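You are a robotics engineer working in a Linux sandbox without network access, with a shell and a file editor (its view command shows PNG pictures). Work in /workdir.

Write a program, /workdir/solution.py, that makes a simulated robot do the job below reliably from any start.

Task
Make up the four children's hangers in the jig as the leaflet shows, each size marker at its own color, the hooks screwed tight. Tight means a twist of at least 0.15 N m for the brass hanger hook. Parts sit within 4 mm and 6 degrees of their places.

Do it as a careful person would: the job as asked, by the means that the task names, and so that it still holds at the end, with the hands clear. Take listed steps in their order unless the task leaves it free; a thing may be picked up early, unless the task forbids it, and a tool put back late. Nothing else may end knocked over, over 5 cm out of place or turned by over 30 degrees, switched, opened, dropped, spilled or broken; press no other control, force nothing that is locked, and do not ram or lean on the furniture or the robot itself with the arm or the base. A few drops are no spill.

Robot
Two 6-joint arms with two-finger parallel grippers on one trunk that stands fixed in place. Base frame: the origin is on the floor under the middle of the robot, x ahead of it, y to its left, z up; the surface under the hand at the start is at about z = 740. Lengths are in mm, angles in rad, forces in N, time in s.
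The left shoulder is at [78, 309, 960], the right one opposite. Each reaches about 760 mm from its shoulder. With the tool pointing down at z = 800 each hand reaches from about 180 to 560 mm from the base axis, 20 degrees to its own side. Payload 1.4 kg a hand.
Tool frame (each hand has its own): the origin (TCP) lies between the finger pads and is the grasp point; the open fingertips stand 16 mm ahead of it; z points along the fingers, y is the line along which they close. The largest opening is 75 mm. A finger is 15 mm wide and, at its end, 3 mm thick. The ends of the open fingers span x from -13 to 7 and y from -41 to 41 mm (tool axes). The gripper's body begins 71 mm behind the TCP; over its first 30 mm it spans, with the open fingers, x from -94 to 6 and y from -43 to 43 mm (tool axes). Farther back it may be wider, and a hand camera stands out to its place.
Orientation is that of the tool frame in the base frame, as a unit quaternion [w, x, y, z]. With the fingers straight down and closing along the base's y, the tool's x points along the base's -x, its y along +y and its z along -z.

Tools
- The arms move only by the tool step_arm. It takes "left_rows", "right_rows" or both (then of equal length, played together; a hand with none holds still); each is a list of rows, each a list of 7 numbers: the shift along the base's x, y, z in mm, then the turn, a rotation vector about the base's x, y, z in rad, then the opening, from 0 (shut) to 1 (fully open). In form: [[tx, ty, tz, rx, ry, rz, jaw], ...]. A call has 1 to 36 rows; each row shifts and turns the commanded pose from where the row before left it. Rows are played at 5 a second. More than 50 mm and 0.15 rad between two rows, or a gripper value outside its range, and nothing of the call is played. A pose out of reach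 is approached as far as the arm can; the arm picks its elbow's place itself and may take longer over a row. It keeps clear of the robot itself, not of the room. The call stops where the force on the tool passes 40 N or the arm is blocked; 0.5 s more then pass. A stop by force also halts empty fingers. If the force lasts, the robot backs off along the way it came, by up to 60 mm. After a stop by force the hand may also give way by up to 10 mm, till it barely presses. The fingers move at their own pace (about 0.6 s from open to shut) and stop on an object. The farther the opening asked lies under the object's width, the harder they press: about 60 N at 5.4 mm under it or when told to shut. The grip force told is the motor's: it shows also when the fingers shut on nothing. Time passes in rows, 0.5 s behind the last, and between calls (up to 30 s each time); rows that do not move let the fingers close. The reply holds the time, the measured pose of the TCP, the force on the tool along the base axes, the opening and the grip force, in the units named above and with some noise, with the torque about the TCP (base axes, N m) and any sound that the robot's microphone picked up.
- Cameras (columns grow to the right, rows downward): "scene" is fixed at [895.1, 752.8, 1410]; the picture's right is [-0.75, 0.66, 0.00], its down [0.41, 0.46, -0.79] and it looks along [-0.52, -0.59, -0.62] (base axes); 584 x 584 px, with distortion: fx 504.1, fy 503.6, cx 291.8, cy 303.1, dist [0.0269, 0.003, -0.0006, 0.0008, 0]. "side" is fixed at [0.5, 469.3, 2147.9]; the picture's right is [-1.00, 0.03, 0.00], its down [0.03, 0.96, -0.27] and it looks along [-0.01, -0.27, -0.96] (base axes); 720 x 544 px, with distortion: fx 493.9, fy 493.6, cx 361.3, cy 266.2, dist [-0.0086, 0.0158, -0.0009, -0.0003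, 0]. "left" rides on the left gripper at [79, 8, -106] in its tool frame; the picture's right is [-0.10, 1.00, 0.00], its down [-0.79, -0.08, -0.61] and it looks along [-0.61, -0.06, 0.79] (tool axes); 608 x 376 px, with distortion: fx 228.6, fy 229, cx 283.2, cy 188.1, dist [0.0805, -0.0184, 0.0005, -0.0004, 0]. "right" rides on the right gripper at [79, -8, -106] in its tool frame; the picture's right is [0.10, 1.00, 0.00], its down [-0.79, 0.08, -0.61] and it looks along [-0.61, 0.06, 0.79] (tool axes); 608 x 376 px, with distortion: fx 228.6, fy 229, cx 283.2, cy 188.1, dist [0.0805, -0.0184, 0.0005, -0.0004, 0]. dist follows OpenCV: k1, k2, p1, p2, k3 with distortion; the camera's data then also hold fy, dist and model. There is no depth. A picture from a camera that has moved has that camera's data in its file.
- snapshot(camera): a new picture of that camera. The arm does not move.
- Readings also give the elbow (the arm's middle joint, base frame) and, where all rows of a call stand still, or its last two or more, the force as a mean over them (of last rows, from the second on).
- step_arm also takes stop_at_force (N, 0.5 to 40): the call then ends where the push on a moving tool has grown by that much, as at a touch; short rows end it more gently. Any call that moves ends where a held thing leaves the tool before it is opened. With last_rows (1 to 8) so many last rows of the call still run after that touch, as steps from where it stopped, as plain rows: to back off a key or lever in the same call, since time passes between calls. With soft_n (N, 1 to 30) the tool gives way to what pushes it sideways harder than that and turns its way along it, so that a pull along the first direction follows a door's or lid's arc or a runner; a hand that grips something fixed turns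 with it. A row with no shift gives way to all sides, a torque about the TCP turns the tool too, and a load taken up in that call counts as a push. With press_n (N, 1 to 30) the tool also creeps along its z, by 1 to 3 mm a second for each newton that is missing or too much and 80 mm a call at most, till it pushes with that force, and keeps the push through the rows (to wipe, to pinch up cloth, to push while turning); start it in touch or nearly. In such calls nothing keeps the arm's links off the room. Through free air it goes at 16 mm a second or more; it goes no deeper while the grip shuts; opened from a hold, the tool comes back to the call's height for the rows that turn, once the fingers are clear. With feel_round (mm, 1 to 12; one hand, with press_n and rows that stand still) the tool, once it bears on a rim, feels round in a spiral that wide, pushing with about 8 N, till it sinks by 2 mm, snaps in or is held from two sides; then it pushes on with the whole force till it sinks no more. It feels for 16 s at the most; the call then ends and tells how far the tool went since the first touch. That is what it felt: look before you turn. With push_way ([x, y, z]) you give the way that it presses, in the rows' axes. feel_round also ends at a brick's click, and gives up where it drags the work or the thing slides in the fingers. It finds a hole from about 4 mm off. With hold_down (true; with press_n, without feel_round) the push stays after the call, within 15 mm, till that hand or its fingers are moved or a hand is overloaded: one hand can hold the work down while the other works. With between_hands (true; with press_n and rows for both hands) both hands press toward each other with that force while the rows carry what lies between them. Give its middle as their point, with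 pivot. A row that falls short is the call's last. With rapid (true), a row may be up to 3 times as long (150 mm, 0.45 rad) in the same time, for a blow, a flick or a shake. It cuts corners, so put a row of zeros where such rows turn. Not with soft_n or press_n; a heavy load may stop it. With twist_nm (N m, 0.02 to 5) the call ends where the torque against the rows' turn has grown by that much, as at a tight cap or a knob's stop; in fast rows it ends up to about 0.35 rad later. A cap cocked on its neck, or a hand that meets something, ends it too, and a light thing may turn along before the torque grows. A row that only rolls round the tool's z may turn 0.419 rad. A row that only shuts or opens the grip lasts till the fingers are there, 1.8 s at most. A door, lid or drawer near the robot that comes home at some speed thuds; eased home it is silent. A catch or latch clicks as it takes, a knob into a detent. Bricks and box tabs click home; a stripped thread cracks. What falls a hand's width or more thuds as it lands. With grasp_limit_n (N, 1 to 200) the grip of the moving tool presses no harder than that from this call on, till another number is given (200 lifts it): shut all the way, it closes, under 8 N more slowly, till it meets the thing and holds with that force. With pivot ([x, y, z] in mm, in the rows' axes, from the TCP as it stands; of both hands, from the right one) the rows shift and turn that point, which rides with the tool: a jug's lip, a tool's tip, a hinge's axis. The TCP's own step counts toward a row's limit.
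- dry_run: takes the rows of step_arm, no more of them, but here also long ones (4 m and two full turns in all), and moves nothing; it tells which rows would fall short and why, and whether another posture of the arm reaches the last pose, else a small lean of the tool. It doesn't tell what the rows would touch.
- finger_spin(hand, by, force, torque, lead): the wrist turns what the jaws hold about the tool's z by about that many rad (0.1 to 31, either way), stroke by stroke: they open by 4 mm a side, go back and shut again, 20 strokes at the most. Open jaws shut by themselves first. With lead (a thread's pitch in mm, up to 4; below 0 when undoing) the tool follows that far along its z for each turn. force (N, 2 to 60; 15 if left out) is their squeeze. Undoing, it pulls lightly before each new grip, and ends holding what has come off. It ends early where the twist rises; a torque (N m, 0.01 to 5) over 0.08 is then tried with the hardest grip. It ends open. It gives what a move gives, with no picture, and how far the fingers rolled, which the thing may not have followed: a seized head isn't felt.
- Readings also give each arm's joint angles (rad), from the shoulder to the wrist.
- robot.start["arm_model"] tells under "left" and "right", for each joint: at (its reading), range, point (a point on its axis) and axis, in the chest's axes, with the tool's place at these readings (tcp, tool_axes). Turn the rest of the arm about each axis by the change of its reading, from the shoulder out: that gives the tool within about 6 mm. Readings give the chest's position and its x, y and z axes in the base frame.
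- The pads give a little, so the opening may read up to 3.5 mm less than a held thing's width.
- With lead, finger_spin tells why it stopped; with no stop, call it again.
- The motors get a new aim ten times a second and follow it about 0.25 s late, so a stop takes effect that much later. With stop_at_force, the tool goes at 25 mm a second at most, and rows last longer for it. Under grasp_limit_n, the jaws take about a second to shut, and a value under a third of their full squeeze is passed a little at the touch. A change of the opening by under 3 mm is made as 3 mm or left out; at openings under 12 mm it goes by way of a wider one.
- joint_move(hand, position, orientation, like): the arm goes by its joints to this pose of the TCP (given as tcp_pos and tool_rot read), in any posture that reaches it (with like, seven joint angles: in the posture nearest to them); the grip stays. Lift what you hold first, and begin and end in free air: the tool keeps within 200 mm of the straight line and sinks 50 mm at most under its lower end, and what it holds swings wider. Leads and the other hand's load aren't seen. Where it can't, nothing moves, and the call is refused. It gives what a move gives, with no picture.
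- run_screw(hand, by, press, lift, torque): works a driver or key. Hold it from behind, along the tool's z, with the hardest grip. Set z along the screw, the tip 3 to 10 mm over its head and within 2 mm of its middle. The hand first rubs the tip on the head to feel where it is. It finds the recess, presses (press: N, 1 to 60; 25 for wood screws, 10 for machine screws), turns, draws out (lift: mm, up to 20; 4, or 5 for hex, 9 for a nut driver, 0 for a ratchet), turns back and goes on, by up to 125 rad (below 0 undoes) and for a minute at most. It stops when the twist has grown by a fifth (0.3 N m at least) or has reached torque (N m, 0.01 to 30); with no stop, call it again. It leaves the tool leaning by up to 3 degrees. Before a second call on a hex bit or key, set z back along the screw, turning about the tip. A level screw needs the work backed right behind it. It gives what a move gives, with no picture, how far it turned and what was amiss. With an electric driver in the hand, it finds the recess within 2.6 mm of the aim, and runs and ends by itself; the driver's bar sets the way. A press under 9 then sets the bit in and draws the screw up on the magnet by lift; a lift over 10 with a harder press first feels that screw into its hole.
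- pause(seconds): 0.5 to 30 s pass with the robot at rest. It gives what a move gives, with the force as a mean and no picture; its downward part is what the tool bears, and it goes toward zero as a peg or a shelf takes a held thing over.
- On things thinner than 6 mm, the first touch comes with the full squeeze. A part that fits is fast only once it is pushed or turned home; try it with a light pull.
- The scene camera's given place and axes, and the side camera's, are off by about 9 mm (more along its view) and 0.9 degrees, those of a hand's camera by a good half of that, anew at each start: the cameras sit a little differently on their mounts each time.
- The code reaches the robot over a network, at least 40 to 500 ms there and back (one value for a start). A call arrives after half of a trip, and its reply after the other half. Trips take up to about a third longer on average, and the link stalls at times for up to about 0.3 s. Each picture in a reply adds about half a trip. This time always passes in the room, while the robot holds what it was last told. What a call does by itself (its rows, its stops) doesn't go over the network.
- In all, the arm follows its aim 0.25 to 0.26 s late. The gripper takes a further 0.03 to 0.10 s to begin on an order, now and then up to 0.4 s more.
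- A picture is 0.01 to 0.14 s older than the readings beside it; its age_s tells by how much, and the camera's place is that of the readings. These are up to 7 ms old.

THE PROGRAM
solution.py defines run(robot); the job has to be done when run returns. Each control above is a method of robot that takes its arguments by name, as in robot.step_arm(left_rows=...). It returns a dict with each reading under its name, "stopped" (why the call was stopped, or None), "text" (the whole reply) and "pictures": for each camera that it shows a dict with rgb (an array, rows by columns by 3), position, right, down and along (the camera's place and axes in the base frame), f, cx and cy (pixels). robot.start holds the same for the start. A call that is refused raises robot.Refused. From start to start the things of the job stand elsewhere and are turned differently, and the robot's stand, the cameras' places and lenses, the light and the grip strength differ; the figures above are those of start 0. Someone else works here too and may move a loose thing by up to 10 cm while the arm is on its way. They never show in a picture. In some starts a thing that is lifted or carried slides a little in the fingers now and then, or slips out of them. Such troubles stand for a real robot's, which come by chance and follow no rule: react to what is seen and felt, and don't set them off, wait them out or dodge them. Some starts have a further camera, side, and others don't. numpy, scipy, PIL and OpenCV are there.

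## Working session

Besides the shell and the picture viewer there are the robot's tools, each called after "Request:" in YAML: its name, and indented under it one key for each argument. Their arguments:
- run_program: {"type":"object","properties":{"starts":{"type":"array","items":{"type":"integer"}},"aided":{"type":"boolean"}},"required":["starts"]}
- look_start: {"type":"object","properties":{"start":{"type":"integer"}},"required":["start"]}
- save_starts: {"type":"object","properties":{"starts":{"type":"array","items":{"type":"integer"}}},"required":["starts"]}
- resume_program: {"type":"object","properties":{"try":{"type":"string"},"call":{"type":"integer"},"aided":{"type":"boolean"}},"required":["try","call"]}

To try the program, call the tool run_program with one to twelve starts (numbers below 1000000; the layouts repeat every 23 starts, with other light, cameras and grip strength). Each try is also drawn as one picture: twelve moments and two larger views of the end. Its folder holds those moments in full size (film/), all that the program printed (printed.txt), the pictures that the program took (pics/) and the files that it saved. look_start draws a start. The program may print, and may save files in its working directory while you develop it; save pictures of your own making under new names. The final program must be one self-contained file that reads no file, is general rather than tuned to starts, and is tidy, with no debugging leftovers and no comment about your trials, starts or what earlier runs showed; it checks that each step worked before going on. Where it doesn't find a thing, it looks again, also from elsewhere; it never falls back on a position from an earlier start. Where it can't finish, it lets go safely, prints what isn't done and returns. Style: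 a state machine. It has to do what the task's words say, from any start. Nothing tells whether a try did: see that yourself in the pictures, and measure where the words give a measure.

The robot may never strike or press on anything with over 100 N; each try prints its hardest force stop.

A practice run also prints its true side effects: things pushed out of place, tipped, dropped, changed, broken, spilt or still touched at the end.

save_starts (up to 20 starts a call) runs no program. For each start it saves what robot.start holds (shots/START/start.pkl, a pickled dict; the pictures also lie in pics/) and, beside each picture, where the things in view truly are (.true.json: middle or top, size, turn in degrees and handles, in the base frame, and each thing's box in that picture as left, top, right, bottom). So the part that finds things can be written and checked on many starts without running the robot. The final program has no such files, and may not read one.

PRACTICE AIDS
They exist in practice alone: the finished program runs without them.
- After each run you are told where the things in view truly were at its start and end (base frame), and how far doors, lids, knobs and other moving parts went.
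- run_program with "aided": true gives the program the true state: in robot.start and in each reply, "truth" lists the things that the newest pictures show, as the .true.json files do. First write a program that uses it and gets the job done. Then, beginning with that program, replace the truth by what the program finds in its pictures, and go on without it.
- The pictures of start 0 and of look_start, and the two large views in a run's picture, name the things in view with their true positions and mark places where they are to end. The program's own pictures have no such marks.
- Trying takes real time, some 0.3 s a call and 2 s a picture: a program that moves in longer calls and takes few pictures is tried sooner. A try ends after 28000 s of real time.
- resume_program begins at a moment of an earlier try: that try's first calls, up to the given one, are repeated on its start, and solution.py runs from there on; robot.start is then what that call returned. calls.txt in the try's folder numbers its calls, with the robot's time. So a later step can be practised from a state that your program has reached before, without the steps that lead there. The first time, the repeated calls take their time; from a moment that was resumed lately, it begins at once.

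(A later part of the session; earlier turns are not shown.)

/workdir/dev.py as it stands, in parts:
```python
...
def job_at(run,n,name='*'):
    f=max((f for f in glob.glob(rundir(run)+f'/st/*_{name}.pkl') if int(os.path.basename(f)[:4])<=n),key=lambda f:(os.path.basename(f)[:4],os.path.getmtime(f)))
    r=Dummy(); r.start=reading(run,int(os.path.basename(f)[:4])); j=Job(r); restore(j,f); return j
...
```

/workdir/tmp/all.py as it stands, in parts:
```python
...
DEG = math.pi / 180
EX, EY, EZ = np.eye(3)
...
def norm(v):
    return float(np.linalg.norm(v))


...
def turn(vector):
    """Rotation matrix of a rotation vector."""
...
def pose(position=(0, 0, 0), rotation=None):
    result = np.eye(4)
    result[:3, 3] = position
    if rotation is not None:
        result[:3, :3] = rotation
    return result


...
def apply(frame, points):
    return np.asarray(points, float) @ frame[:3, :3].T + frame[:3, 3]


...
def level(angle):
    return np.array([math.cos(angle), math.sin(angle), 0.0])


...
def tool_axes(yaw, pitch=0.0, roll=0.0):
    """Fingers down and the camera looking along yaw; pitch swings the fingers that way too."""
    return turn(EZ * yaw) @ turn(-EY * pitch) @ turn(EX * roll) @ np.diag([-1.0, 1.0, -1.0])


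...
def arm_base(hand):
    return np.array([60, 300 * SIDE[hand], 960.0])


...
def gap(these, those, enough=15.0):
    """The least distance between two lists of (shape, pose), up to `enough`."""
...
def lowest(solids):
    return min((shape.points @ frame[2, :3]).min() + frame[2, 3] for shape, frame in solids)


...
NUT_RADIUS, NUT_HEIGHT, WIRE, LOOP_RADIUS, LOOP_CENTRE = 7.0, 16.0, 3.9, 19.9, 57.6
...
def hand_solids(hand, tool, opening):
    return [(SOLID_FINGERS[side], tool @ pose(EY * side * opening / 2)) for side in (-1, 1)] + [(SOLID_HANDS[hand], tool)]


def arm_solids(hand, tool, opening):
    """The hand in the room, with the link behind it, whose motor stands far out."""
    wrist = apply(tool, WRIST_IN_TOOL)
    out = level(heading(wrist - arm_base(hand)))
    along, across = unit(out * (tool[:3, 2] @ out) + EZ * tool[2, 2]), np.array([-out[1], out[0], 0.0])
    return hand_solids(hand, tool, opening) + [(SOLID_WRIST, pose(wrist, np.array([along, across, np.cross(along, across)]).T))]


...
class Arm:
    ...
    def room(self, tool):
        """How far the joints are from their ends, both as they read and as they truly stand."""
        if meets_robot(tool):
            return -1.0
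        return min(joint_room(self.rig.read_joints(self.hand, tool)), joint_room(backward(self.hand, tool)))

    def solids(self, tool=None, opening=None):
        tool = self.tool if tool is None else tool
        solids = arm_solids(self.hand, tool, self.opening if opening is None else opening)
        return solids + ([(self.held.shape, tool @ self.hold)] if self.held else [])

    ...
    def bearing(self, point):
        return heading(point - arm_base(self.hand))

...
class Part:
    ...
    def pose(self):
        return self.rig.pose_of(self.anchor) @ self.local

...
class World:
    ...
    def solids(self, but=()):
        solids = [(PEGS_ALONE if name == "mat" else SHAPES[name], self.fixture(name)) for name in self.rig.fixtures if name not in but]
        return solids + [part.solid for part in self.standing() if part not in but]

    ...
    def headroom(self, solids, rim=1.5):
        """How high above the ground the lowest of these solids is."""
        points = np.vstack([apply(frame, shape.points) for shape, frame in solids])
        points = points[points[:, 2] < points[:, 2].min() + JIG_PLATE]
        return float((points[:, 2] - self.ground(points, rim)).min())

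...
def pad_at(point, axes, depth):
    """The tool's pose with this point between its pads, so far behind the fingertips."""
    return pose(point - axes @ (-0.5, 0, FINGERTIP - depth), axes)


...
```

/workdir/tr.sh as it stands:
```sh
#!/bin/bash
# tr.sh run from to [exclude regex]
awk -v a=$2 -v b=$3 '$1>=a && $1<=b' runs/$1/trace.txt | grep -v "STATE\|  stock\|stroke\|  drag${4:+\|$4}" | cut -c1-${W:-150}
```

```bash
cd /workdir && cat dev.py | head -80; ls runs/024_start1/st | tail -5; cat src/i_grips.py
```

```text
import sys,os,time,types; sys.path[:0]=['/workdir']
from lib0 import *
_src=''.join(open(f).read() for f in sorted(glob.glob(os.environ.get('SRC','/workdir/src')+'/*.py'))+['/workdir/exp/rec.py'])
open('/workdir/tmp/all.py','w').write(_src)
exec(compile(_src,'/workdir/tmp/all.py','exec'))
def trace(*a): print(' '.join(map(fmt,a))[:260])
def draw(p,px,fx=2,g=.8,col=(0,0,255)):
    im=cv2.resize((255*(p.rgb[:,:,::-1]/255.)**g).astype(np.uint8),None,fx=fx,fy=fx,interpolation=cv2.INTER_CUBIC)
    for u in px: cv2.circle(im,tuple(np.round(((u+.5)*fx-.5)*16).astype(int)),12,col,-1,shift=4)
    return im
def rundir(run): return sorted(glob.glob(f'/workdir/runs/{run}*'),key=len)[0]
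_logs={}
def log(run):
    if run not in _logs: _logs[run]={e['n'] if e['call']!='start' else 0:e for e in pickle.load(open(rundir(run)+'/log.pkl','rb'))}
    return _logs[run]
def reading(run,n):
    L=log(run)
    while n not in L or 'left_opening' not in L[n]: n-=1
    return L[n]
def view(run,n,load=None):
    e=log(run)[n]; h=e['kw']['camera']; d=dict(e['pictures'][h])
    F=sorted(glob.glob(rundir(run)+'/pics/*.png'),key=lambda f:int(os.path.basename(f).split('_')[0])); S=snaps(run); f=F[S.index(n)-len(S)]
    assert norm(np.array(json.load(open(f[:-3]+'json'))['position'])-d['position'])<.2
    d['rgb']=cv2.imread(f)[:,:,::-1].copy(); v=View(d,h,reading(run,n)[h+'_opening'],load); v.n=n; return v
def snaps(run,a=0,b=1e9): return [n for n,e in log(run).items() if e['call']=='snapshot' and a<=n<=b]
class Dummy:
    class Refused(Exception): pass
def job_at(run,n,name='*'):
    f=max((f for f in glob.glob(rundir(run)+f'/st/*_{name}.pkl') if int(os.path.basename(f)[:4])<=n),key=lambda f:(os.path.basename(f)[:4],os.path.getmtime(f)))
    r=Dummy(); r.start=reading(run,int(os.path.basename(f)[:4])); j=Job(r); restore(j,f); return j
def overlay(v,solids,screens=(),fx=2): return draw(v,np.vstack([np.zeros((0,2))]+[v.project(v.visible(*s,screens).at) for s in solids]),fx)
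def crop(im,v,p,r=70,fx=2):
    u=((v.project(np.array(p))+.5)*fx).astype(int); im=cv2.copyMakeBorder(im,*[r*fx]*4,0); return im[u[1]:u[1]+2*r*fx,u[0]:u[0]+2*r*fx]
def moves(run,name='',a=0,b=1e9,thr=10):
    "print places at which a thing is newly seen"
    known=[]
    for n in snaps(run):
        for t in log(run)[n].get('truth') or []:
            c=np.array(t['centre']); k=t['name']
            if name in k and not any(k==q and norm(c-p)<thr for q,p in known):
                known.append((k,c))
                if a<=n<=b: print(n,k[:22],c.round(),t.get('yaw'),t.get('tilt'))
1539_make_room.pkl
1539_recover.pkl
1547_fetch.pkl
1554_make_room.pkl
1554_recover.pkl


# ======================================================================================
# Ways to take hold of a part, and places to bring it to
# ======================================================================================

SQUEEZE = {"body": 50.0, "hook": 55.0, "ring": 45.0, **dict.fromkeys(COLOURS, 35.0)}
# A hook is tight after whole turns and this much more; started so far short, it ends in line with its body.
TIGHTENING = 22 * DEG
HOOK_ON_ITS_SIDE = np.array([EZ, EX, EY]).T


class Grip:
    """The tool's pose in a part's frame, the opening to come with, and the width that the fingers will meet.

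    A firm grip keeps the part as it was taken; one that is not firm is made with the fingertips on the ground."""

    def __init__(self, local, opening, width, cost, firm=True):
        self.local, self.hold = local, inverse(local)
        self.opening, self.width, self.cost, self.firm = opening, width, cost, firm


def pad_at(point, axes, depth):
    """The tool's pose with this point between its pads, so far behind the fingertips."""
    return pose(point - axes @ (-0.5, 0, FINGERTIP - depth), axes)


def way_in(tool):
    """The direction, as upright as can be, along which open fingers pass what is between them."""
    return unit(EZ - tool[2, 1] * tool[:3, 1])


def face_grips():
    """A body by its faces, below the stud."""
    for flip, pitch, aside in itertools.product((0, math.pi), (0, 8, 16, 24, 32, 38), (0, 12)):
        local = pad_at(level(flip) * -aside + EZ * (BODY_TOP - 6), tool_axes(flip, pitch * DEG), 5.5)
        yield Grip(local, 28.0, BODY_WIDTH, pitch / 8 + aside / 6)


def shoulder_grips():
    """A body that lies flat, across one shoulder."""
    for face, side, flip, pitch in itertools.product((1, -1), (1, -1), (0, math.pi), (0, 15, 30)):
        along = unit((side, 0, -0.36))
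        axes = np.array([along, np.cross(EY * face, along), EY * face]).T @ tool_axes(flip, pitch * DEG)
        yield Grip(pad_at(np.array([side * 52, 0, 34.0]), axes, 3.5), 44.0, 28.0, pitch / 10)


def wing_grips():
    """A body by the faces of a wing, beyond the jig's walls."""
    for side, x, flip, pitch in itertools.product((1, -1), (68, 80, 92, 104, 116), (0, math.pi), (-20, -10, 0, 10, 20, 30, 38)):
        spot = np.array([side * x, 0.0, 57 - 0.4 * x])
        yield Grip(pad_at(spot, tool_axes(flip, pitch * DEG), 5.5), 30.0, BODY_WIDTH, abs(pitch) / 10 + x / 20)


def rim_grips(shape):
    """A disc from above, across its rim, with the fingertips near the lower face."""
    radius, half = shape.high[0], shape.high[2]
    for yaw, pitch, raised in itertools.product(np.arange(0, 360, 15) * DEG, (0, 10, 20, 28, 35), (0, 2)):
        local = pad_at(EZ * (min(0.0, 6.0 - half) + raised), tool_axes(yaw, pitch * DEG), 3.3 + 0.02 * pitch)
        for spare in (16, 9):
            yield Grip(local, 2 * radius + spare, 2 * radius, pitch / 10 + raised + (16 - spare) / 5)


def barrel_grips(shape):
    """A disc that lies on its rim; the more the tool leans along its axis, the better it can be stood up."""
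    for face, yaw, pitch in itertools.product((0, math.pi), np.arange(0, 360, 15) * DEG, (54, 62, -54, -62, 76, -76, 90)):
        local = pad_at(np.zeros(3), turn(EX * face) @ tool_axes(yaw, pitch * DEG), 5)
        yield Grip(local, 2 * shape.high[0] + 12, 2 * shape.high[0], (abs(pitch) - 54) / 5)


def loop_grips(pitches=(8, 15, 22, 30)):
    """A hook from its far end, with the top of the loop flat between the pads."""
    for flip, pitch in itertools.product((0, math.pi), pitches):
        yield Grip(pad_at(loop_point(math.pi / 2), tool_axes(flip, pitch * DEG), 14), 26.0, WIRE, pitch / 6)


def nut_grips():
    """A hook that lies flat, by its nut."""
    for face, flip, pitch, lean in itertools.product((0, math.pi), (0, math.pi), range(-20, 41, 10), (0, -9, 9, -17, 17)):
        axes = turn(EZ * face) @ HOOK_ON_ITS_SIDE @ turn(EX * lean * DEG) @ tool_axes(flip, pitch * DEG)
        for depth, spare in itertools.product((5.5, 4, 2.7), (13, 8)):
            cost = abs(pitch) / 14 + abs(lean) / 8 + (5.5 - depth) / 2 + (13 - spare) / 5
            yield Grip(pad_at(EZ * NUT_HEIGHT / 2, axes, depth), 2 * NUT_RADIUS + spare, 2 * NUT_RADIUS, cost)


def wire_grips(frame, ground):
    """A hook that lies flat, by the wire of its loop."""
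    for angle, flip, pitch in itertools.product(np.arange(-10, 220, 15) * DEG, (0, math.pi), (0, 15, 28, 36, 42)):
        point, ahead = apply(frame, [loop_point(angle), loop_point(angle + 0.1)])
        tool = pad_at(point, tool_axes(heading(ahead - point) + flip, pitch * DEG), 1)
        tool[2, 3] += ground(point) + 0.5 - lowest(hand_solids("left", tool, 0)[:2])
        if point[2] - ground(point) < 12:
            yield Grip(inverse(frame) @ tool, 19.0, WIRE, 8 + pitch / 14 + abs(angle - 3) / 2, firm=False)


def upright(part):
    return tilt_of(part.pose) < (6 if part.kind in DISCS else 20) * DEG


def mounting_grips(kind):
    return list(face_grips() if kind == "body" else loop_grips() if kind == "hook" else rim_grips(SHAPES[kind]))


def offering_grips(kind):
    """Grips that leave a mounting grip free for the other hand."""
    return list(shoulder_grips() if kind == "body" else nut_grips() if kind == "hook" else [])


def carrying_grips(world, part):
    if part.kind in DISCS:
        return list(rim_grips(part.shape) if tilt_of(part.pose) < 50 * DEG else barrel_grips(part.shape))
    if part.kind == "hook":
        return list(loop_grips((0, 8, 15, 22, 30, 36))) + list(nut_grips()) + list(wire_grips(part.pose, world.ground))
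    return offering_grips(part.kind)


def strain(arm, tool):
    """A cost for a pose that is awkward for the arm; infinite where it is out of reach."""
    joints = backward(arm.hand, tool)
    if joint_room(joints) < arm.margin or arm.room(tool) < arm.margin:
        return np.inf
    return 0.35 * abs(joints[5]) + 0.1 / (arm.room(tool) + 0.02)


def cheapest(options, extra):
    """Of (cost, option) pairs, the option whose cost plus extra(option) is the least; None if all are infinite."""
    best = np.inf, None
    for cost, option in sorted(options, key=lambda pair: pair[0]):
        if cost >= best[0]:
            break
        best = min(best, (cost + extra(option), option), key=lambda pair: pair[0])
    return best[1]


def crowding(arm, tool, opening, obstacles, width=None, heights=(0, 12, HOVER)):
    """A cost for how little room the hand has when it comes in to this pose."""
    poses = [shifted(tool, way_in(tool) * height) for height in heights]
    fingers = [] if width is None else hand_solids(arm.hand, tool, (opening + width) / 2)[:2]
    if arm.room(poses[-1]) < arm.margin or arm.world.headroom(hand_solids(arm.hand, tool, opening) + fingers) < 0.3:
        return np.inf
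    free = gap(fingers, obstacles, 5.0) + 1
    for at in poses:
        free = gap(arm_solids(arm.hand, at, opening), obstacles, free) if free > 0.5 else free
    return 0.12 * (6.0 - free) ** 2 if free > 0.5 else np.inf


def can_slide(world, part, shift):
    """Whether a part can be slid so far over the ground, and stays well on the table."""
    obstacles, shares = world.solids([part]), np.linspace(0, 1, 8)
    rooms = [gap([(part.shape, shifted(part.pose, shift * share + EZ * 2))], obstacles, 1.0) for share in shares]
    heights = world.ground(part.at + np.outer(shares, shift), part.shape.high[0] - 3)
    return min(rooms) >= max(-2.0, min(rooms[0], 0.5)) and (heights <= heights[0]).all() and part.at[0] + shift[0] > world.edge + 25


def is_covered(world, part, shift):
    """Whether a part, shifted so, lies under a hanger and would take that along if it were lifted."""
    bodies = [other.solid for other in world.standing() if other.kind == "body"]
    lifted = [(part.shape, shifted(part.pose, shift + EZ * height)) for height in range(8, 72, 8)]
    return part.kind != "body" and part.at[2] < TABLE + 60 and gap(lifted, bodies, 3.0) < 3


def ways_out(world, part):
    """Level shifts after which a part can be lifted, the shortest first."""
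    if not is_covered(world, part, np.zeros(3)):
        return [np.zeros(3)]
    shifts = [level(angle * DEG) * length for length in (12, 25, 40, 60, 85) for angle in range(0, 360, 15)]
    return [shift for shift in shifts if not is_covered(world, part, shift) and can_slide(world, part, shift)]


def way_out(arm, part, grip, shifts):
    """The first of these shifts that the hand can make with the part, or None."""
    obstacles, tool = arm.world.solids([part]), shifted(part.pose @ grip.local, EZ * 2)
    for shift in shifts:
        if not shift.any() or (crowding(arm, shifted(tool, shift), grip.width, obstacles) < np.inf and all(
                gap(arm_solids(arm.hand, shifted(tool, shift * share), grip.width), obstacles, 1.0) > 0.5 for share in (0.25, 0.5, 0.75))):
            return shift
    return None


def whims(part, count):
    """Chance costs that let other choices have their turn after a miss."""
    return np.random.default_rng(part.trials).random(count) * min(part.trials, 3)


def best_grip(arm, part, grips, usable=lambda grip: True, frame=None):
    """The cheapest grip that the arm can reach with room round the fingers, or None."""
    obstacles = arm.world.keep_out + arm.world.solids([part])
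    frame, shifts = (part.pose, ways_out(arm.world, part)) if frame is None else (frame, [np.zeros(3)])

    def extra(grip):
        cost = crowding(arm, frame @ grip.local, grip.opening, obstacles, grip.width)
        return cost if cost < np.inf and way_out(arm, part, grip, shifts) is not None and usable(grip) else np.inf

    downward = [(grip, whim) for grip, whim in zip(grips, whims(part, len(grips))) if frame[2, :3] @ grip.local[:3, 2] < -0.6]
    return cheapest([(grip.cost + whim + strain(arm, frame @ grip.local), grip) for grip, whim in downward], extra)


def slot_poses(world, slot):
    return [world.fixture("jig") @ flat_pose(SLOTS[slot], 0, JIG_PLATE, side * math.pi / 2) for side in (1, -1)]


def mounting_pose(arm, kind, hold, slot):
    """The tool's pose with a body seated in its slot, or another part just touching the stud; None if there is none."""
    world = arm.world
    obstacles = world.solids(world.stack(slot))
    if kind == "body":
        frames = slot_poses(world, slot)
        tips = lowest(hand_solids(arm.hand, frames[0] @ inverse(hold), BODY_WIDTH))
        frames = [shifted(frame, EZ * np.clip(TABLE + JIG_TOP + 2.5 - tips, 0, 15)) for frame in frames]
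    else:
        yaws = np.array([0, math.pi]) + TIGHTENING if kind == "hook" else np.arange(0, 360, 15) * DEG
        frames = [world.stack(slot)[0].pose @ flat_pose(0, 0, STUD_TOP - SHAPES[kind].low[2], yaw) for yaw in yaws]

    def extra(tool):
        if kind == "hook":
            poses = [turned_about(tool, apply(tool, hold[:3, 3]), turn(-EZ * angle * DEG)) for angle in (0, 25, 50)]
            return max(strain(arm, at) + crowding(arm, at, 30.0, obstacles, heights=(0, 15)) for at in poses)
        return crowding(arm, tool, 2 * SHAPES[kind].high[1] + 12, obstacles, heights=(0, 50) if kind == "body" else (-28, 0, 30))

    tools = [frame @ inverse(hold) for frame in frames]
    return cheapest([(strain(arm, tool), tool) for tool in tools], extra)


def free_spots(world, part, standing):
    """Level places between the arms where the part has room, the best first.

    The left hand has to be able to take a standing part there, the right hand one that lies."""
    small = part.kind in DISCS or part.kind == "hook" and standing
    spots = np.array([(x, y, TABLE) for x in np.arange(world.edge + 45, 540, 10) for y in np.arange(-200, 260, 10)])
    radius = 22.0 if small else 46.0
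    ground = world.ground(spots[:, None] + radius * np.array([level(k * math.pi / 6) for k in range(12)]))
    spots[:, 2] = ground.max(1)
    things = np.vstack([apply(frame, shape.points) for shape, frame in world.solids([part])])
    room = cKDTree(things[things[:, 2] > world.ground(things, 1.0) + 1, :2]).query(spots[:, :2])[0] - radius
    reach = np.max([np.linalg.norm((spots - arm_base(hand))[:, :2], axis=1) for hand in HANDS], 0)
    costs = np.maximum(reach - 400, 0) / 25 + np.maximum(45 - room, 0) / 10 + np.maximum(world.edge + 90 - spots[:, 0], 0) / 25
    chosen = []
    for k in np.argsort(costs):
        if np.ptp(ground[k]) == 0 and spots[k, 2] < TABLE + JIG_PLATE and room[k] > 3 and len(chosen) < 12:
            chosen += [spots[k]] if all(norm(spots[k] - other) > 30 for other in chosen) else []
    if not small:
        return [spot for spot in chosen if norm((spot - arm_base("right"))[:2]) < 520] or chosen
    left, grips = world.arms["left"], mounting_grips(part.kind)
    return [spot for spot in chosen if best_grip(left, part, grips, frame=flat_pose(*spot - EZ * part.shape.low[2], left.bearing(spot)))] or chosen


def resting_axes(part, hold):
    """Costs and tool axes for putting a part down: upright, nearly so that it tips upright, or as it lay."""
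    axis = tool_axes(0) @ hold[:3, 2]
    righting = turn_vector(turn_between(-axis if part.kind in DISCS and axis[2] < 0 else axis, EZ))
    if part.kind in DISCS:
        shortfalls = (0, 10, 18, 26) if norm(righting) > 36 * DEG else (0,)
    else:
        shortfalls = (0,) if part.kind == "hook" and norm(righting) < 50 * DEG else ()
    options = [(short / 4, turn(righting - unit(righting) * short * DEG) @ tool_axes(0)) for short in shortfalls]
    return options + [(20.0, part.pose[:3, :3] @ hold[:3, :3].T)]


def awkwardness(world, kind, frame):
    """A cost for a part that is put down turned so that it is hard to take up again."""
    if kind == "body":
        return 6 * abs(frame[1, 0]) + max(0.0, world.edge + 120 - frame[0, 3]) / 10
    if 60 * DEG < tilt_of(frame) < 120 * DEG:
        return 3 * abs(frame[:3, 2] @ level(world.arms["right"].bearing(frame[:3, 3]) + math.pi / 2))
    return 3 * abs(frame[:3, 1] @ level(world.arms["left"].bearing(frame[:3, 3]))) if kind == "hook" else 0.0


def resting_pose(arm, part, hold, opening, spots):
    """The tool's pose for putting a part down at one of these spots, or None."""
    obstacles, options = arm.world.keep_out + arm.world.solids([part]), []
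    for cost, axes in resting_axes(part, hold):
        frame = pose(rotation=axes) @ hold
        floor = min(lowest([(part.shape, frame)]) - 0.5, lowest(hand_solids(arm.hand, pose(rotation=axes), opening)[:2]))
        local = pose(-np.r_[apply(frame, part.shape.middle)[:2], floor], axes)
        for spot, rank in zip(spots, 0.5 * np.arange(len(spots)) + whims(part, len(spots))):
            for tool in (flat_pose(*spot, yaw) @ local for yaw in np.arange(0, 360, 20) * DEG):
                options.append((cost + rank + awkwardness(arm.world, part.kind, tool @ hold) + strain(arm, tool), tool))

    def extra(tool):
        if gap([(part.shape, tool @ hold)], obstacles, 4.0) < (0 if part.kind == "body" else 4):
            return np.inf
        return crowding(arm, shifted(tool, EZ), opening, obstacles)

    return cheapest(options, extra)


def rack_pose(arm):
    """The tool's pose for putting a held body back into the rack, or None."""
    world = arm.world
    frames = [world.fixture("rack") @ flat_pose(0, y, PLATE + 1, flip) for y in RACK_SLOTS for flip in (0, math.pi)]
    tools = [frame @ inverse(arm.hold) for frame in frames if gap([(SHAPES["body"], frame)], world.solids(["rack"])) > 8]
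    return cheapest([(strain(arm, tool), tool) for tool in tools], lambda tool: crowding(arm, tool, 25.0, world.solids()))


def meeting(giver, taker, kind, hold, slot):
    """Where the giver holds a part out, and the grip with which the taker then takes it; None if they cannot."""
    world, random, best = giver.world, np.random.default_rng(0), (-np.inf, None)
    own = hand_solids(giver.hand, inverse(hold), 45.0)
    grips = [grip for grip in mounting_grips(kind) if grip.cost < 2.1 and gap(own, hand_solids(taker.hand, grip.local, grip.opening)) > 8]
    grips = [grip for grip in grips if mounting_pose(taker, kind, grip.hold, slot) is not None]
    for _ in range(2500 * bool(grips)):
        tool = pose(random.uniform((world.edge + 70, -70, 830), (460, 70, 960)), tool_axes(*random.uniform((-1.3, -0.8, -0.8), (2.8, 1.2, 0.8))))
        grip = grips[random.integers(len(grips))]
        other = tool @ hold @ grip.local
        rooms = [joint_room(backward(arm.hand, at)) for arm, at in ((giver, tool), (taker, other), (taker, other @ pose(-EZ * HOVER)))]
        merit = min(0.45, *rooms) - tool[2, 3] / 700 - 0.25 * max(tool[2, 2], other[2, 2])
        if min(rooms) > 0.2 and merit > best[0]:
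            giving, taking = arm_solids(giver.hand, tool, 45.0), arm_solids(taker.hand, other, grip.opening)
            solids = giving + taking + [(SHAPES[kind], tool @ hold)]
            if min(world.headroom(solids), gap(solids, world.solids(), 25.0)) >= 25 and gap(giving, taking) > 8:
                best = merit, (tool, grip)
    return best[1]
```

View /workdir/runs/024_start1/film.png

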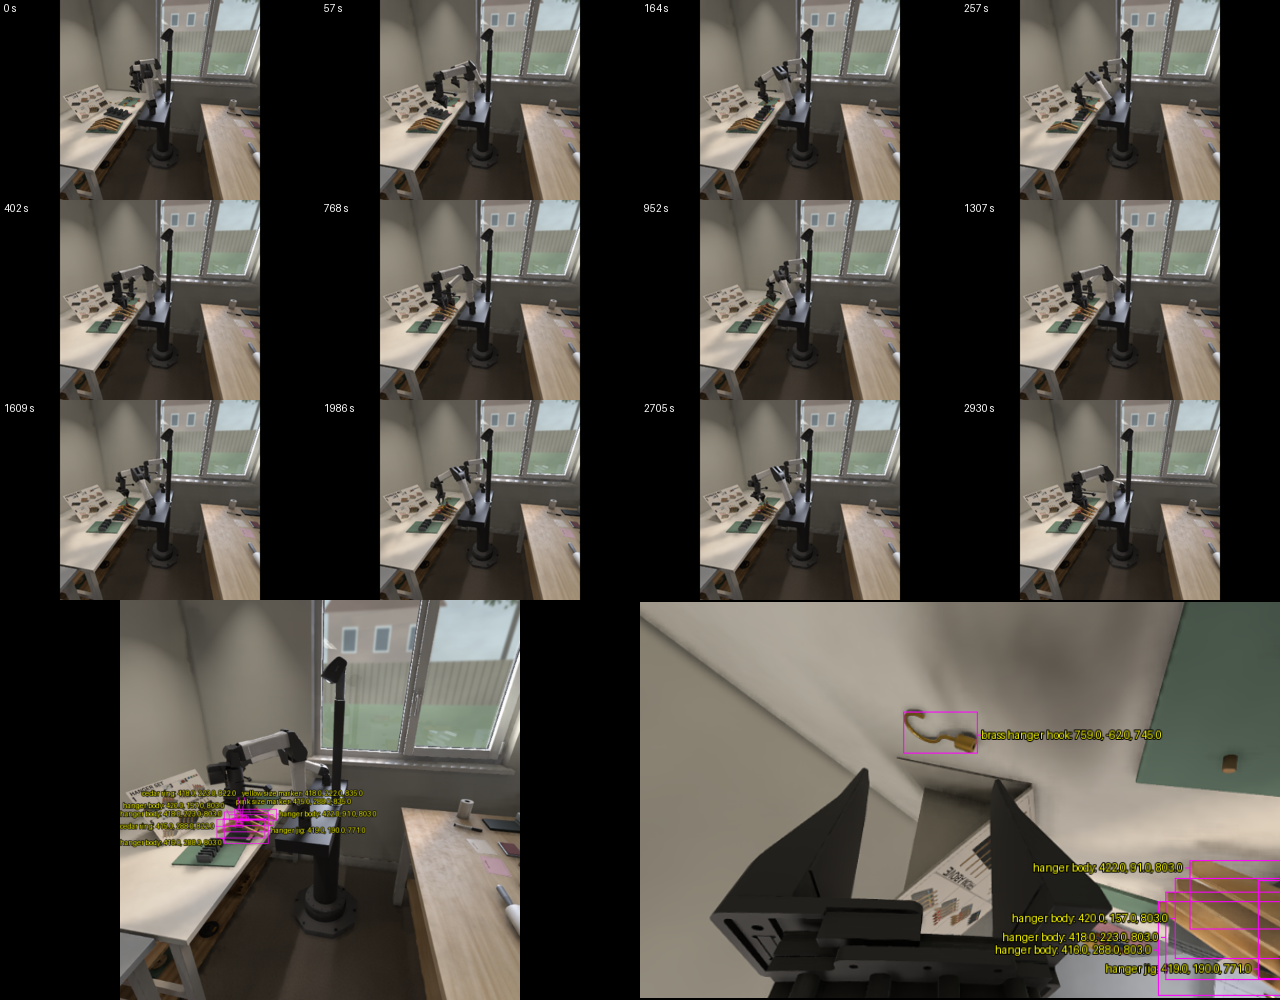

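```bash
cd /workdir && cat src/g_world.py src/f_arm.py
```

```text
# ======================================================================================
# What is known of the work place
# ======================================================================================

# Grades, from 0 to 1, for how well the pictures bear a part out.
PLAUSIBLE, SURE = 0.42, 0.62


class Part:
    """A thing of the job. Its pose is kept against a fixture, so that it moves with what is learnt of that."""

    def __init__(self, kind, rig, anchor, frame, grade):
        self.kind, self.shape, self.rig = kind, SHAPES[kind], rig
        self.grade, self.slot, self.trials = grade, None, 0
        self.done = self.tight = False
        self.put(frame, anchor)

    def put(self, frame, anchor=None):
        self.anchor = anchor or self.anchor
        self.local = inverse(self.rig.pose_of(self.anchor)) @ frame

    @property
    def pose(self):
        return self.rig.pose_of(self.anchor) @ self.local

    @property
    def at(self):
        return apply(self.pose, self.shape.middle)

    @property
    def solid(self):
        return self.shape, self.pose


class World:
    def __init__(self):
        self.rig = Rig()
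        self.arms, self.white = {}, {}
        self.parts, self.patches = [], []
        self.keep_out = [(Shape([box(150, 900, -700, 900, 0, 125, None, 60)]), pose(EZ * TABLE))]
        self.edge, self.last_loss, self.fallen = None, None, False

    def fixture(self, name):
        return self.rig.pose_of(name)

    def add(self, kind, anchor, frame, grade=0.0):
        self.parts.append(Part(kind, self.rig, anchor, frame, grade))
        return self.parts[-1]

    def standing(self):
        """The parts that no hand holds."""
        held = [arm.held for arm in self.arms.values()]
        return [part for part in self.parts if part not in held]

    def loose(self, kind=None):
        return [part for part in self.standing() if part.slot is None and kind in (None, part.kind)]

    def stack(self, slot):
        """The parts of one hanger, from the body up."""
        return sorted([part for part in self.standing() if part.slot == slot], key=lambda part: part.at[2])

    def lose(self, part):
        self.parts.remove(part)
        if part.grade > SURE:
            self.last_loss = part.at

    def sure_of(self, kind):
        return sum(part.kind == kind and part.grade > SURE for part in self.parts)

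    def footprint(self, name, spacing=10.0):
        low, high = SHAPES[name].low, SHAPES[name].high
        return apply(self.fixture(name), Marks.rectangle(low[0], high[0], low[1], high[1], 0, "any", spacing).at)

    def mark_bounds(self, views):
        """The table's near edge, and a bound on the right beyond which a wall may stand."""
        rims = np.vstack([self.footprint(name) for name in ("rack", "mat")])
        self.edge = table_edge(views, rims[:, 0].min())
        wall = min([self.fixture("mat")[1, 3] - 335] + [part.at[1] - 75 for part in self.parts])
        self.keep_out = [(Shape([box(150, 900, wall - 100, wall, 0, 600, None, 200)]), pose(EZ * TABLE))]

    def solids(self, but=()):
        solids = [(PEGS_ALONE if name == "mat" else SHAPES[name], self.fixture(name)) for name in self.rig.fixtures if name not in but]
        return solids + [part.solid for part in self.standing() if part not in but]

    def obstacles(self, arm, but=()):
        others = [solid for other in self.arms.values() if other is not arm and other not in but for solid in other.solids()]
        return self.keep_out + self.solids(but) + others

    def screens(self, rig, values):
        """The hanger bodies, which hide much of the fixtures; until they are found, they are taken to be in the rack."""
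        bodies = [rig.pose_of(part.anchor, values) @ part.local for part in self.standing() if part.kind == "body"]
        if not self.parts and "rack" in rig.fixtures:
            bodies = [rig.pose_of("rack", values) @ pose((0, y, PLATE)) for y in RACK_SLOTS]
        return [(SHAPES["body"], frame) for frame in bodies]

    def learn(self, view):
        self.rig.learn(view, list(self.rig.fixtures), self.screens)

    def ground(self, points, rim=0.0):
        """The height of the table, or of a fixture's plate, under points; plates count as wider by `rim`."""
        heights = np.full(np.shape(points)[:-1], TABLE)
        for name in self.rig.fixtures:
            over = (np.abs(apply(inverse(self.fixture(name)), points)[..., :2]) < SHAPES[name].high[:2] + rim).all(-1)
            heights = np.where(over, TABLE + (JIG_PLATE if name == "jig" else PLATE), heights)
        return heights

    def headroom(self, solids, rim=1.5):
        """How high above the ground the lowest of these solids is."""
        points = np.vstack([apply(frame, shape.points) for shape, frame in solids])
        points = points[points[:, 2] < points[:, 2].min() + JIG_PLATE]
        return float((points[:, 2] - self.ground(points, rim)).min())

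    def likeness(self, view, kind):
        """For each pixel, from 0 to 1, how much its colour is that of this kind of part."""
        chroma = view.chroma - self.white[view.hand]
        shares, misses = [], []
        for ground in GROUND_HUES:
            way, rest = np.float32(HUES[kind]) - ground, chroma - ground
            shares.append(rest @ way / (way @ way))
            misses.append(np.abs(rest @ unit((way[1], -way[0]))))
        share = np.minimum(*shares)
        return np.float32(np.clip((share - 0.3) / 0.35, 0, 1) * np.clip((0.12 + 0.13 * share - np.minimum(*misses)) / 0.1, 0, 1))


# ======================================================================================
# Finding the fixtures
# ======================================================================================

def ground_map(view, image, z, xs, ys):
    """An image of the view laid out on a level at height z, and where the view shows that level."""
    points = np.stack(np.broadcast_arrays(xs[:, None], ys[None, :], float(z)), -1)
    pixels, shown = view.locate(points)
    return view.sample(image, pixels), shown


def table_hue(views):
    """The colour cast of a camera, read from the bare table."""
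    hues = []
    for view in views:
        image = np.dstack([view.chroma, view.smooth.mean(2)])
        values, shown = ground_map(view, image, TABLE, np.arange(330, 640, 6), np.arange(-400, 750, 6))
        values = values[shown]
        hues.append(values[values[:, 2] > np.median(values[:, 2]), :2])
    return np.median(np.vstack(hues), 0)


def table_edge(views, farthest):
    """The x at which the table begins: where the floor gives way to it, at the latest under the fixtures."""
    xs, ys = np.arange(140, farthest + 9, 3.0), np.arange(-150, 520, 10.0)
    rises, counts = 0.0, 0.5
    for view in views:
        bright, shown = ground_map(view, np.log(view.smooth.mean(2) + 8), TABLE, xs, ys)
        shown = shown[6:] & shown[:-6]
        rises, counts = rises + np.clip(bright[6:] - bright[:-6], -0.2, 0.8) * shown, counts + shown
    merit = (rises / counts).mean(1)
    return xs[3:-3][merit > 0.85 * merit.max()].max() if merit.max() > 0.2 else farthest


def scan_plate(view, name, count):
    """Likely places (merit, x, y, yaw) of a fixture's plate in a picture."""
    step, shape = 4.0, SHAPES[name]
    xs, ys = np.arange(80, 880, step), np.arange(-560, 860, step)
    colours, shown = ground_map(view, np.log(view.smooth + 8), TABLE + PLATE, xs, ys)
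    green = cv2.blur(colours @ np.float32([-0.5, 1, -0.5]), (3, 3))
    dark = -cv2.blur(colours.mean(2), (3, 3))
    layers = np.stack([green / 0.12, dark / 0.6] if name != "jig" else [dark / 0.6, (dark - 5 * green) / 0.6])
    rim = Marks.rectangle(shape.low[0], shape.high[0], shape.low[1], shape.high[1], 0, "any", 24)
    edge, found = 48, []
    size = len(xs) - 2 * edge, len(ys) - 2 * edge
    for yaw in np.arange(0, 180, 5) * DEG:
        merit = np.zeros(size, np.float32)
        for at, out in zip(rim.at, rim.out):
            probes = [np.round((turn(EZ * yaw) @ (at + out * k))[:2] / step).astype(int) + edge for k in (-10, 10)]
            inner, outer = (np.s_[..., i:i + size[0], j:j + size[1]] for i, j in probes)
            merit += np.clip((layers[inner] - layers[outer]).min(0), -0.3, 1) * (shown[inner] & shown[outer])
        i, j = np.unravel_index(merit.argmax(), size)
        found.append((merit[i, j] / len(rim), xs[i + edge], ys[j + edge], wrap(yaw, math.pi)))
    best = []
    for place in sorted(found, reverse=True):
        if all(math.dist(place[1:3], other[1:3]) > 40 or abs(wrap(place[3] - other[3], math.pi)) > 15 * DEG for other in best):
            best.append(place)
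    return best[:count]


def find_fixture(world, name, views, within):
    """Try the likeliest places of a fixture on these views and keep the one that agrees best.

    One that was known before is first tried near its old place, and is taken not to have been turned round."""
    shape = world.rig.shapes.get(name, PLAIN_JIG if name == "jig" else SHAPES[name])
    places = [(place, view) for view in views for place in scan_plate(view, name, 3) if within[0] < place[2] < within[1]]
    if name in world.rig.fixtures:
        old = world.rig.values[world.rig.fixtures[name]]
        places = [((1.0, *old), view) for view in views[:1]] + [((*p[:3], old[2] + wrap(p[3] - old[2], math.pi)), view) for p, view in places]
    best, tried = (0.0, None, None), []
    for (_, x, y, yaw), source in sorted(places, key=lambda pair: -pair[0][0]):
        if len(tried) >= 5 or best[0] > 0.6 or any(math.dist((x, y), t[:2]) < 25 and abs(wrap(yaw - t[2], math.pi)) < 8 * DEG for t in tried):
            continue
        tried.append((x, y, yaw))
        trial, copies = world.rig.copy(), [copy.copy(view) for view in sorted(views, key=lambda v: v is not source)]
        trial.place(name, shape, (x, y, yaw))
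        for view in copies:
            trial.learn(view, list(trial.fixtures), world.screens)
        seen = [view.seen[name] for view in copies if name in view.seen]
        merit = sum(seen) / (len(seen) + 0.3)
        if merit > best[0]:
            best = merit, trial.values[trial.fixtures[name]], source
    if best[0] < 0.35:
        return False
    world.rig.place(name, shape, best[1])
    for view in sorted(views, key=lambda v: v is not best[2]):
        world.learn(view)
    return True


def read_patches(world, views):
    """Find the jig's strip, and which colour lies at each slot. Tells whether that is plain to see."""
    spots = np.array([[[(k * (x + dx), k * -57, JIG_PLATE) for dx in range(-20, 21, 8)] for x in SLOTS] for k in (1, -1)])
    votes = np.zeros((2, 4, 4))
    for view in views:
        pixels, shown = view.locate(apply(world.fixture("jig"), spots.reshape(8, -1, 3)))
        for k, colour in enumerate(COLOURS):
            votes[..., k] += (view.sample(world.likeness(view, colour), pixels) * shown).mean(1).reshape(2, 4)
    readings = [(votes[side, range(4), order], side, order) for side in (0, 1) for order in itertools.permutations(range(4))]
    support, side, order = max(readings, key=lambda reading: reading[0].sum())
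    if support.min() < 0.5:
        return False
    world.patches = [COLOURS[k] for k in order]
    world.rig.place("jig", SHAPES["jig"], world.rig.values[world.rig.fixtures["jig"]] + (0, 0, side * math.pi))
    return True


# ======================================================================================
# Moving an arm
# ======================================================================================

class Setback(Exception):
    """A step did not work out; the state machine looks again and takes it up anew."""


class Bump(Setback):
    """An arm has run into something."""


class Arm:
    """One arm. Poses given to it are true poses in the room; it corrects for the arm's errors."""

    def __init__(self, robot, hand, world):
        self.robot, self.hand, self.world, self.rig = robot, hand, world, world.rig
        self.note(robot.start)
        self.command, self.jaw = self.read, self.opening
        self.held, self.hold, self.width = None, np.eye(4), 0.0
        self.margin = 0.12
        world.arms[hand] = self

    def note(self, reply):
        w, x, y, z = reply[self.hand + "_tool_rot"]
        self.read = pose(reply[self.hand + "_tcp_pos"], Rotation.from_quat([x, y, z, w]).as_matrix())
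        self.force = np.array(reply[self.hand + "_ft_force"], float)
        self.moment = np.array(reply[self.hand + "_moment"], float)
        self.opening = float(reply[self.hand + "_opening"])
        self.joints = np.delete(reply[self.hand + "_joint angles"], 2)

    @property
    def tool(self):
        return self.rig.true_tool(self.hand, self.read)

    @property
    def aim(self):
        """The true pose that the arm is told to take; against a touch it lies beyond the tool."""
        return self.rig.true_tool(self.hand, self.command)

    def room(self, tool):
        """How far the joints are from their ends, both as they read and as they truly stand."""
        if meets_robot(tool):
            return -1.0
        return min(joint_room(self.rig.read_joints(self.hand, tool)), joint_room(backward(self.hand, tool)))

    def solids(self, tool=None, opening=None):
        tool = self.tool if tool is None else tool
        solids = arm_solids(self.hand, tool, self.opening if opening is None else opening)
        return solids + ([(self.held.shape, tool @ self.hold)] if self.held else [])

    def as_read(self, tool):
        joints = self.rig.read_joints(self.hand, tool)
        if joint_room(joints) < 0:
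            raise Setback("a pose is out of reach")
        return forward(self.hand, joints)[0]

    def send(self, goals, jaws=None, **options):
        """Play one row for each goal (a pose as the arm reads it). Tells whether the call was stopped."""
        jaws = [self.jaw] * len(goals) if jaws is None else jaws
        for first in range(0, len(goals), 36):
            rows, before = [], self.command
            for goal, jaw in zip(goals[first:first + 36], jaws[first:first + 36]):
                step = np.r_[goal[:3, 3] - before[:3, 3], turn_vector(goal[:3, :3] @ before[:3, :3].T)]
                rows.append([*map(float, step.round(5)), float(np.clip(jaw / WIDEST, 0, 1))])
                before, self.jaw = goal, jaw
            reply = self.robot.step_arm(**{self.hand + "_rows": rows}, **options)
            self.command = before
            for arm in self.world.arms.values():
                arm.note(reply)
            stop = reply["stopped"] or ("fell short" if "as far as the arm can" in reply["text"] else None)
            if stop:
                trace("  stopped", self.hand, stop)
                self.command = self.read
            for arm in self.world.arms.values():
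                arm.check_load(stop or "")
            if stop and ("blocked" in stop or "force on the tool" in stop):
                raise Bump("the %s arm has run into something" % self.hand)
            if stop:
                return stop
        return None

    def check_load(self, stop):
        gone = "(%s hand): the held thing left" % self.hand in stop or self.opening < self.width - max(1.6, 0.2 * self.width)
        if self.held and self.jaw == 0 and gone:
            raise Setback("the %s slipped out of the fingers" % self.lose_load().kind)

    def lose_load(self):
        """Until it is found, the part is taken to have fallen back to where it was picked up."""
        part, self.held = self.held, None
        part.grade, self.world.fallen, self.world.last_loss = 0.0, True, self.tool[:3, 3]
        return part

    def follow(self, waypoints, pace=30.0, spin=0.13, rest=0, **options):
        """Go straight from one pose (as read) to the next."""
        goals = [self.command]
        for point in waypoints:
            start, (length, angle) = goals[-1], apart(goals[-1], point)
            count = max(1, math.ceil(max(length / pace, angle / spin) - 1e-6))
            goals += [blend(start, point, (k + 1) / count) for k in range(count)]
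        return self.send(goals[1:] + goals[-1:] * rest, **options)

    def line(self, tool, pace=15.0, **options):
        """Go straight to a pose."""
        start, (length, angle) = self.aim, apart(self.aim, tool)
        count = max(1, int(max(length / 40, angle / 0.25)))
        return self.follow([self.as_read(blend(start, tool, (k + 1) / count)) for k in range(count)], pace, **options)

    def push(self, shift, pace=5.0, **options):
        """Shift the aim, keeping whatever pressure there is."""
        return self.follow([shifted(self.command, shift)], pace, **options)

    def spin(self, point, angle, feed=0.0, **options):
        """Turn about the upright through a point, rising by feed."""
        start, count = self.aim, math.ceil(abs(angle) / 0.14)
        shares = np.arange(1, count + 1) / count
        return self.send([self.as_read(shifted(turned_about(start, point, turn(EZ * angle * s)), EZ * feed * s)) for s in shares], **options)

    def settle(self, tool, tolerance=0.5, tries=4):
        """In free air, correct until the readings say that the tool is there."""
        goal = self.as_read(tool)
        for _ in range(tries):
            length, angle = apart(self.read, goal)
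            if length < tolerance and angle < 0.6 * DEG * max(1.0, tolerance):
                break
            turned = goal[:3, :3] @ self.read[:3, :3].T @ self.command[:3, :3]
            self.follow([pose(self.command[:3, 3] + goal[:3, 3] - self.read[:3, 3], turned)], 10.0, rest=1)
            self.command = goal

    def jaws(self, opening):
        if abs(opening - self.jaw) > 0.5:
            self.send([self.command] * 3, [opening] * 3)

    def shut(self, force):
        self.send([self.command] * 5, [0.0] * 5, grasp_limit_n=force)

    def take(self, part, hold):
        self.held, self.hold, self.width = part, hold, self.opening

    def twist(self):
        """The torque against a clockwise turn about the upright through the fingers."""
        return float(self.moment[2])

    def look(self):
        data = self.robot.snapshot(camera=self.hand)["pictures"][self.hand]
        return View(data, self.hand, self.opening, self.held and (self.held.shape, self.hold))

    def observe(self):
        """A picture that is aligned with the fixtures."""
        view = self.look()
        self.world.learn(view)
        return view

    def clearance(self, tool, obstacles, opening=None, enough=15.0):
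        solids = self.solids(tool, opening)
        return gap(solids, obstacles, min(enough, self.world.headroom(solids)))

    def sweep(self, a, b):
        """Joint angles on the way from one posture to another."""
        count = max(1, math.ceil(np.abs(b - a).max() / 0.07))
        return [a + (b - a) * (k + 1) / count for k in range(count)]

    def raised(self, tool, height):
        """A posture above this pose, drawn in toward the arm's base as far as reach demands."""
        inward = unit((arm_base(self.hand) - tool[:3, 3]) * (1, 1, 0))
        for back in range(0, 260, 10):
            above = shifted(tool, EZ * height + inward * back)
            if self.room(above) > self.margin:
                return self.rig.read_joints(self.hand, above)
        return None

    def detours(self, here, tool):
        """Lists of postures to go by: none, then higher and higher ones, then such as come in from the side."""
        yield []
        floor = max(here[2, 3], tool[2, 3])
        for aside, height in itertools.product((None,) + tuple(range(8)), (0, 30, 60, 100, 140, 190)):
            shift = np.zeros(3) if aside is None else 75 * level(self.bearing(tool[:3, 3]) + math.pi + aside * 135 * DEG)
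            stops = [self.raised(p, floor + height - p[2, 3]) for p in (here, shifted(tool, shift))]
            yield stops if aside is None else stops + [self.raised(shifted(tool, shift), 5)]
            if aside is not None:
                yield [self.raised(shifted(here, shift), 5), self.raised(shifted(here, shift), floor + height - here[2, 3]),
                       self.raised(tool, floor + height - tool[2, 3])]

    def route(self, tool):
        """Postures that lead to the pose with room to spare; None if there is no way."""
        obstacles = self.world.obstacles(self)
        start, end = backward(self.hand, self.command), self.rig.read_joints(self.hand, tool)
        start = self.joints if start is None else start
        if joint_room(end) < 0:
            return None
        here = self.aim
        ends = [(at, min(room - 1, 0.7 * room)) for at in (here, tool) for room in [self.clearance(at, obstacles)]]

        def free(joints, ample):
            at = self.rig.tool_at(self.hand, joints)
            wanted = min([ample] + [room + 0.15 * apart(at, place)[0] for place, room in ends])
            return (meets_robot(here) or not meets_robot(at)) and self.clearance(at, obstacles, enough=max(wanted, 1.0)) >= wanted

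        for ample in (12.0, 4.0):
            for stops in self.detours(here, tool):
                if all(stop is not None for stop in stops):
                    stops = [start] + stops + [end]
                    way = [joints for a, b in zip(stops, stops[1:]) for joints in self.sweep(a, b)]
                    if all(free(joints, ample) for joints in way[::3] + way[1::3] + way[2::3]):
                        return way
        return None

    def travel(self, tool):
        """Go to a pose through free air."""
        way = self.route(tool)
        if way is None:
            raise Setback("no free way for the %s hand" % self.hand)
        poses = [forward(self.hand, joints)[0] for joints in way]
        if self.follow(poses, 40.0, rest=1):
            raise Setback("the %s hand was stopped on its way" % self.hand)
        if apart(self.read, self.command)[0] > 4:
            self.settle(tool, 2.0)

    def park(self):
        home = pose((230, 100 + 380 * SIDE[self.hand], 1000), tool_axes(0))
        if apart(self.aim, home)[0] > 20:
            self.travel(home)

    def make_way(self, point):
        """Have the other arm leave the place where this one is to work."""
        for other in self.world.arms.values():
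            if other is not self and SIDE[other.hand] * (other.tool[1, 3] - point[1]) < 330:
                other.park()

    def facing(self, target, distance, yaw, pitch=0.0, roll=0.0):
        """The pose from which the camera has the target in the free middle of its picture."""
        axes = tool_axes(yaw, pitch, roll)
        sight = unit((-0.38, -0.06 * SIDE[self.hand], 0.92))
        return pose(target - axes @ (sight * distance + MOUNT[self.hand][:3, 3]), axes)

    def bearing(self, point):
        return heading(point - arm_base(self.hand))

    def vantage(self, target, distance, yaw, pitch=0.0, roll=0.0):
        """A free pose near the one asked for from which the camera faces the target, or None."""
        obstacles = self.world.obstacles(self)
        options = itertools.product((0, -20, 20, 45, 70, 100), (0, 6, 12, 18, 26, 34), (0, 15, 30, 50))
        for farther, lean, back in sorted(options, key=lambda o: abs(o[0]) / 20 + o[1] / 6 + o[2] / 10):
            outward = self.bearing(target)
            heads = yaw - np.clip(wrap(yaw - outward), -back * DEG, back * DEG)
            tool = self.facing(target, distance + farther, heads, pitch, roll)
            tool = turned_about(tool, target, turn(-level(outward + math.pi / 2) * lean * DEG))
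            if self.room(tool) > self.margin and self.clearance(tool, obstacles) > 12:
                return tool
        return None
```

```bash
cd /workdir && cat > tmp/r1.py <<'E'
from dev import *
j=job_at('024_start1',1554,'make_room'); w=j.world; part=j.part
print(part.pose.round(2), apply(part.pose, EZ*LOOP_CENTRE).round(1))
for s,f in w.keep_out: print(apply(f,s.low).round(),apply(f,s.high).round())
for arm in (j.right,j.left):
    world, base, options = arm.world, arm_base(arm.hand) * (1, 1, 0), []
    centre = apply(part.pose, EZ * LOOP_CENTRE) * (1, 1, 0)
    print(arm.hand,'dist',norm(centre-base), norm(part.pose[:3,3]*(1,1,0)-base))
    floor=740
    for pitch in (43,50,56,62,68,75):
      for roll in (0,90,-90):
        tool = pad_at(centre + level(arm.bearing(centre)+math.pi) * 7, tool_axes(arm.bearing(centre), pitch * DEG) @ turn(EZ * roll * DEG), 0)
        tool[2, 3] += floor + 0.5 - lowest(hand_solids(arm.hand, tool, 0)[:2])
        print(pitch,roll,round(arm.room(tool),2),round(w.headroom(hand_solids(arm.hand,tool,0)),1),round(gap(arm_solids(arm.hand,tool,0),w.keep_out,50),1),round(gap(arm_solids(arm.hand,tool,0),w.solids([part]),50),1), round(gap(hand_solids(arm.hand,tool,0),[part.solid],50),1))
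E
python3 -c "exec(open('tmp/r1.py').read())"; ./tr.sh 024_start1 1097 1180 | head -60
```

```text
[[ -0.3  -0.1   0.9 720.3]
 [ -0.9   0.   -0.3 -56.1]
 [  0.   -1.   -0.1 745.7]
 [  0.    0.    0.    1. ]] [774.1 -76.1 740.8]
[ 150. -587.  740.] [ 900. -487. 1340.]
right dist 748.3931222646287 703.8762669561938
43 0 -1.0 0.5 50 31.8 2.5
43 90 -1.0 0.5 50 50 2.8
43 -90 -1.0 0.5 50 50 3.1
50 0 -1.0 -3.5 50 33.4 2.2
50 90 -1.0 0.5 50 50 2.2
50 -90 -1.0 0.5 50 50 1.4
56 0 -1.0 -20.0 50 25.5 2.0
56 90 -1.0 0.5 50 46.2 1.4
56 -90 -1.0 0.5 50 44.3 -1.0
62 0 -1.0 -36.8 50 22.3 1.9
62 90 0.22 0.0 50 33.1 0.7
62 -90 0.22 0.0 50 35.0 -3.3
68 0 0.22 -53.3 50 26.4 1.8
68 90 0.32 -9.2 50 25.8 0.1
68 -90 0.32 -9.2 50 23.4 -5.3
75 0 0.38 -71.7 50 31.9 1.6
75 90 0.37 -14.7 50 13.3 3.5
75 -90 0.37 -14.7 50 9.2 -4.8
left dist 807.0700283328412 750.1986065074442
43 0 -1.0 0.5 50 50 1.7
43 90 -1.0 0.5 50 50 3.1
43 -90 -1.0 0.5 50 50 2.6
50 0 -1.0 -2.9 50 50 0.6
50 90 -1.0 0.5 50 47.3 2.0
50 -90 -1.0 0.5 50 44.9 2.3
56 0 -1.0 -19.3 50 50 -0.1
56 90 -1.0 0.5 50 42.8 1.1
56 -90 -1.0 0.5 50 41.3 1.7
62 0 -1.0 -36.1 50 50 -0.2
62 90 -1.0 0.0 50 32.4 -1.3
62 -90 -1.0 0.0 50 32.0 -1.3
68 0 -1.0 -52.6 50 50 -0.6
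68 90 -1.0 -9.2 50 20.4 -4.8
68 -90 -1.0 -9.2 50 28.0 -4.1
75 0 -1.0 -71.0 50 41.4 -3.9
75 90 -1.0 -14.7 50 9.3 -4.9
75 -90 -1.0 -14.7 50 7.0 -3.8
1097 == hook 2 2
1103 SETBACK there is no way to take the hook ()
1111 seen jig ({jig:0.58 rack:0.98 mat:0.80} {jig:0.59 rack:0.87 mat:0.89} {jig:0.69}) [-0. -0. 0. 0. 0. 0.]
1111 == hook 2 3
1118 SETBACK there is no way to take the hook ()
1126 seen jig ({jig:0.57 rack:0.98 mat:0.75} {jig:0.57 rack:0.87 mat:0.86} {jig:0.69}) [-0. -0. 0. 0. 0. 0.]
1126 == hook 2 4
1133 SETBACK there is no way to take the hook ()
1141 seen jig ({jig:0.54 rack:0.98 mat:0.80} {jig:0.59 rack:0.88 mat:0.90} {jig:0.69}) [-0. -0. 0. 0. 0. 0.]
1141 == hook 2 5
1148 SETBACK there is no way to take the hook ()
1156 seen jig ({jig:0.57 rack:0.86 mat:0.84} {jig:0.57 rack:0.88 mat:0.92} {jig:0.69}) [-0. 0. 0. 0. 0. 0.]
1156 == hook 2 6
1163 SETBACK there is no way to take the hook ()
1171 seen jig ({jig:0.56 rack:0.98 mat:0.81} {jig:0.57 rack:0.87 mat:0.79} {jig:0.71}) [-0. -0. 0. 0. 0. 0.]
1171 == hook 2 7
1175   found hook 0.46 [ 537. -211.6 752.1] 94
1175 == hook 2 8
1179 pick right hook [ 536.5 -211.8 752.8] 94 0.80 [-0.1 0.1 -1. ] 27.00
```

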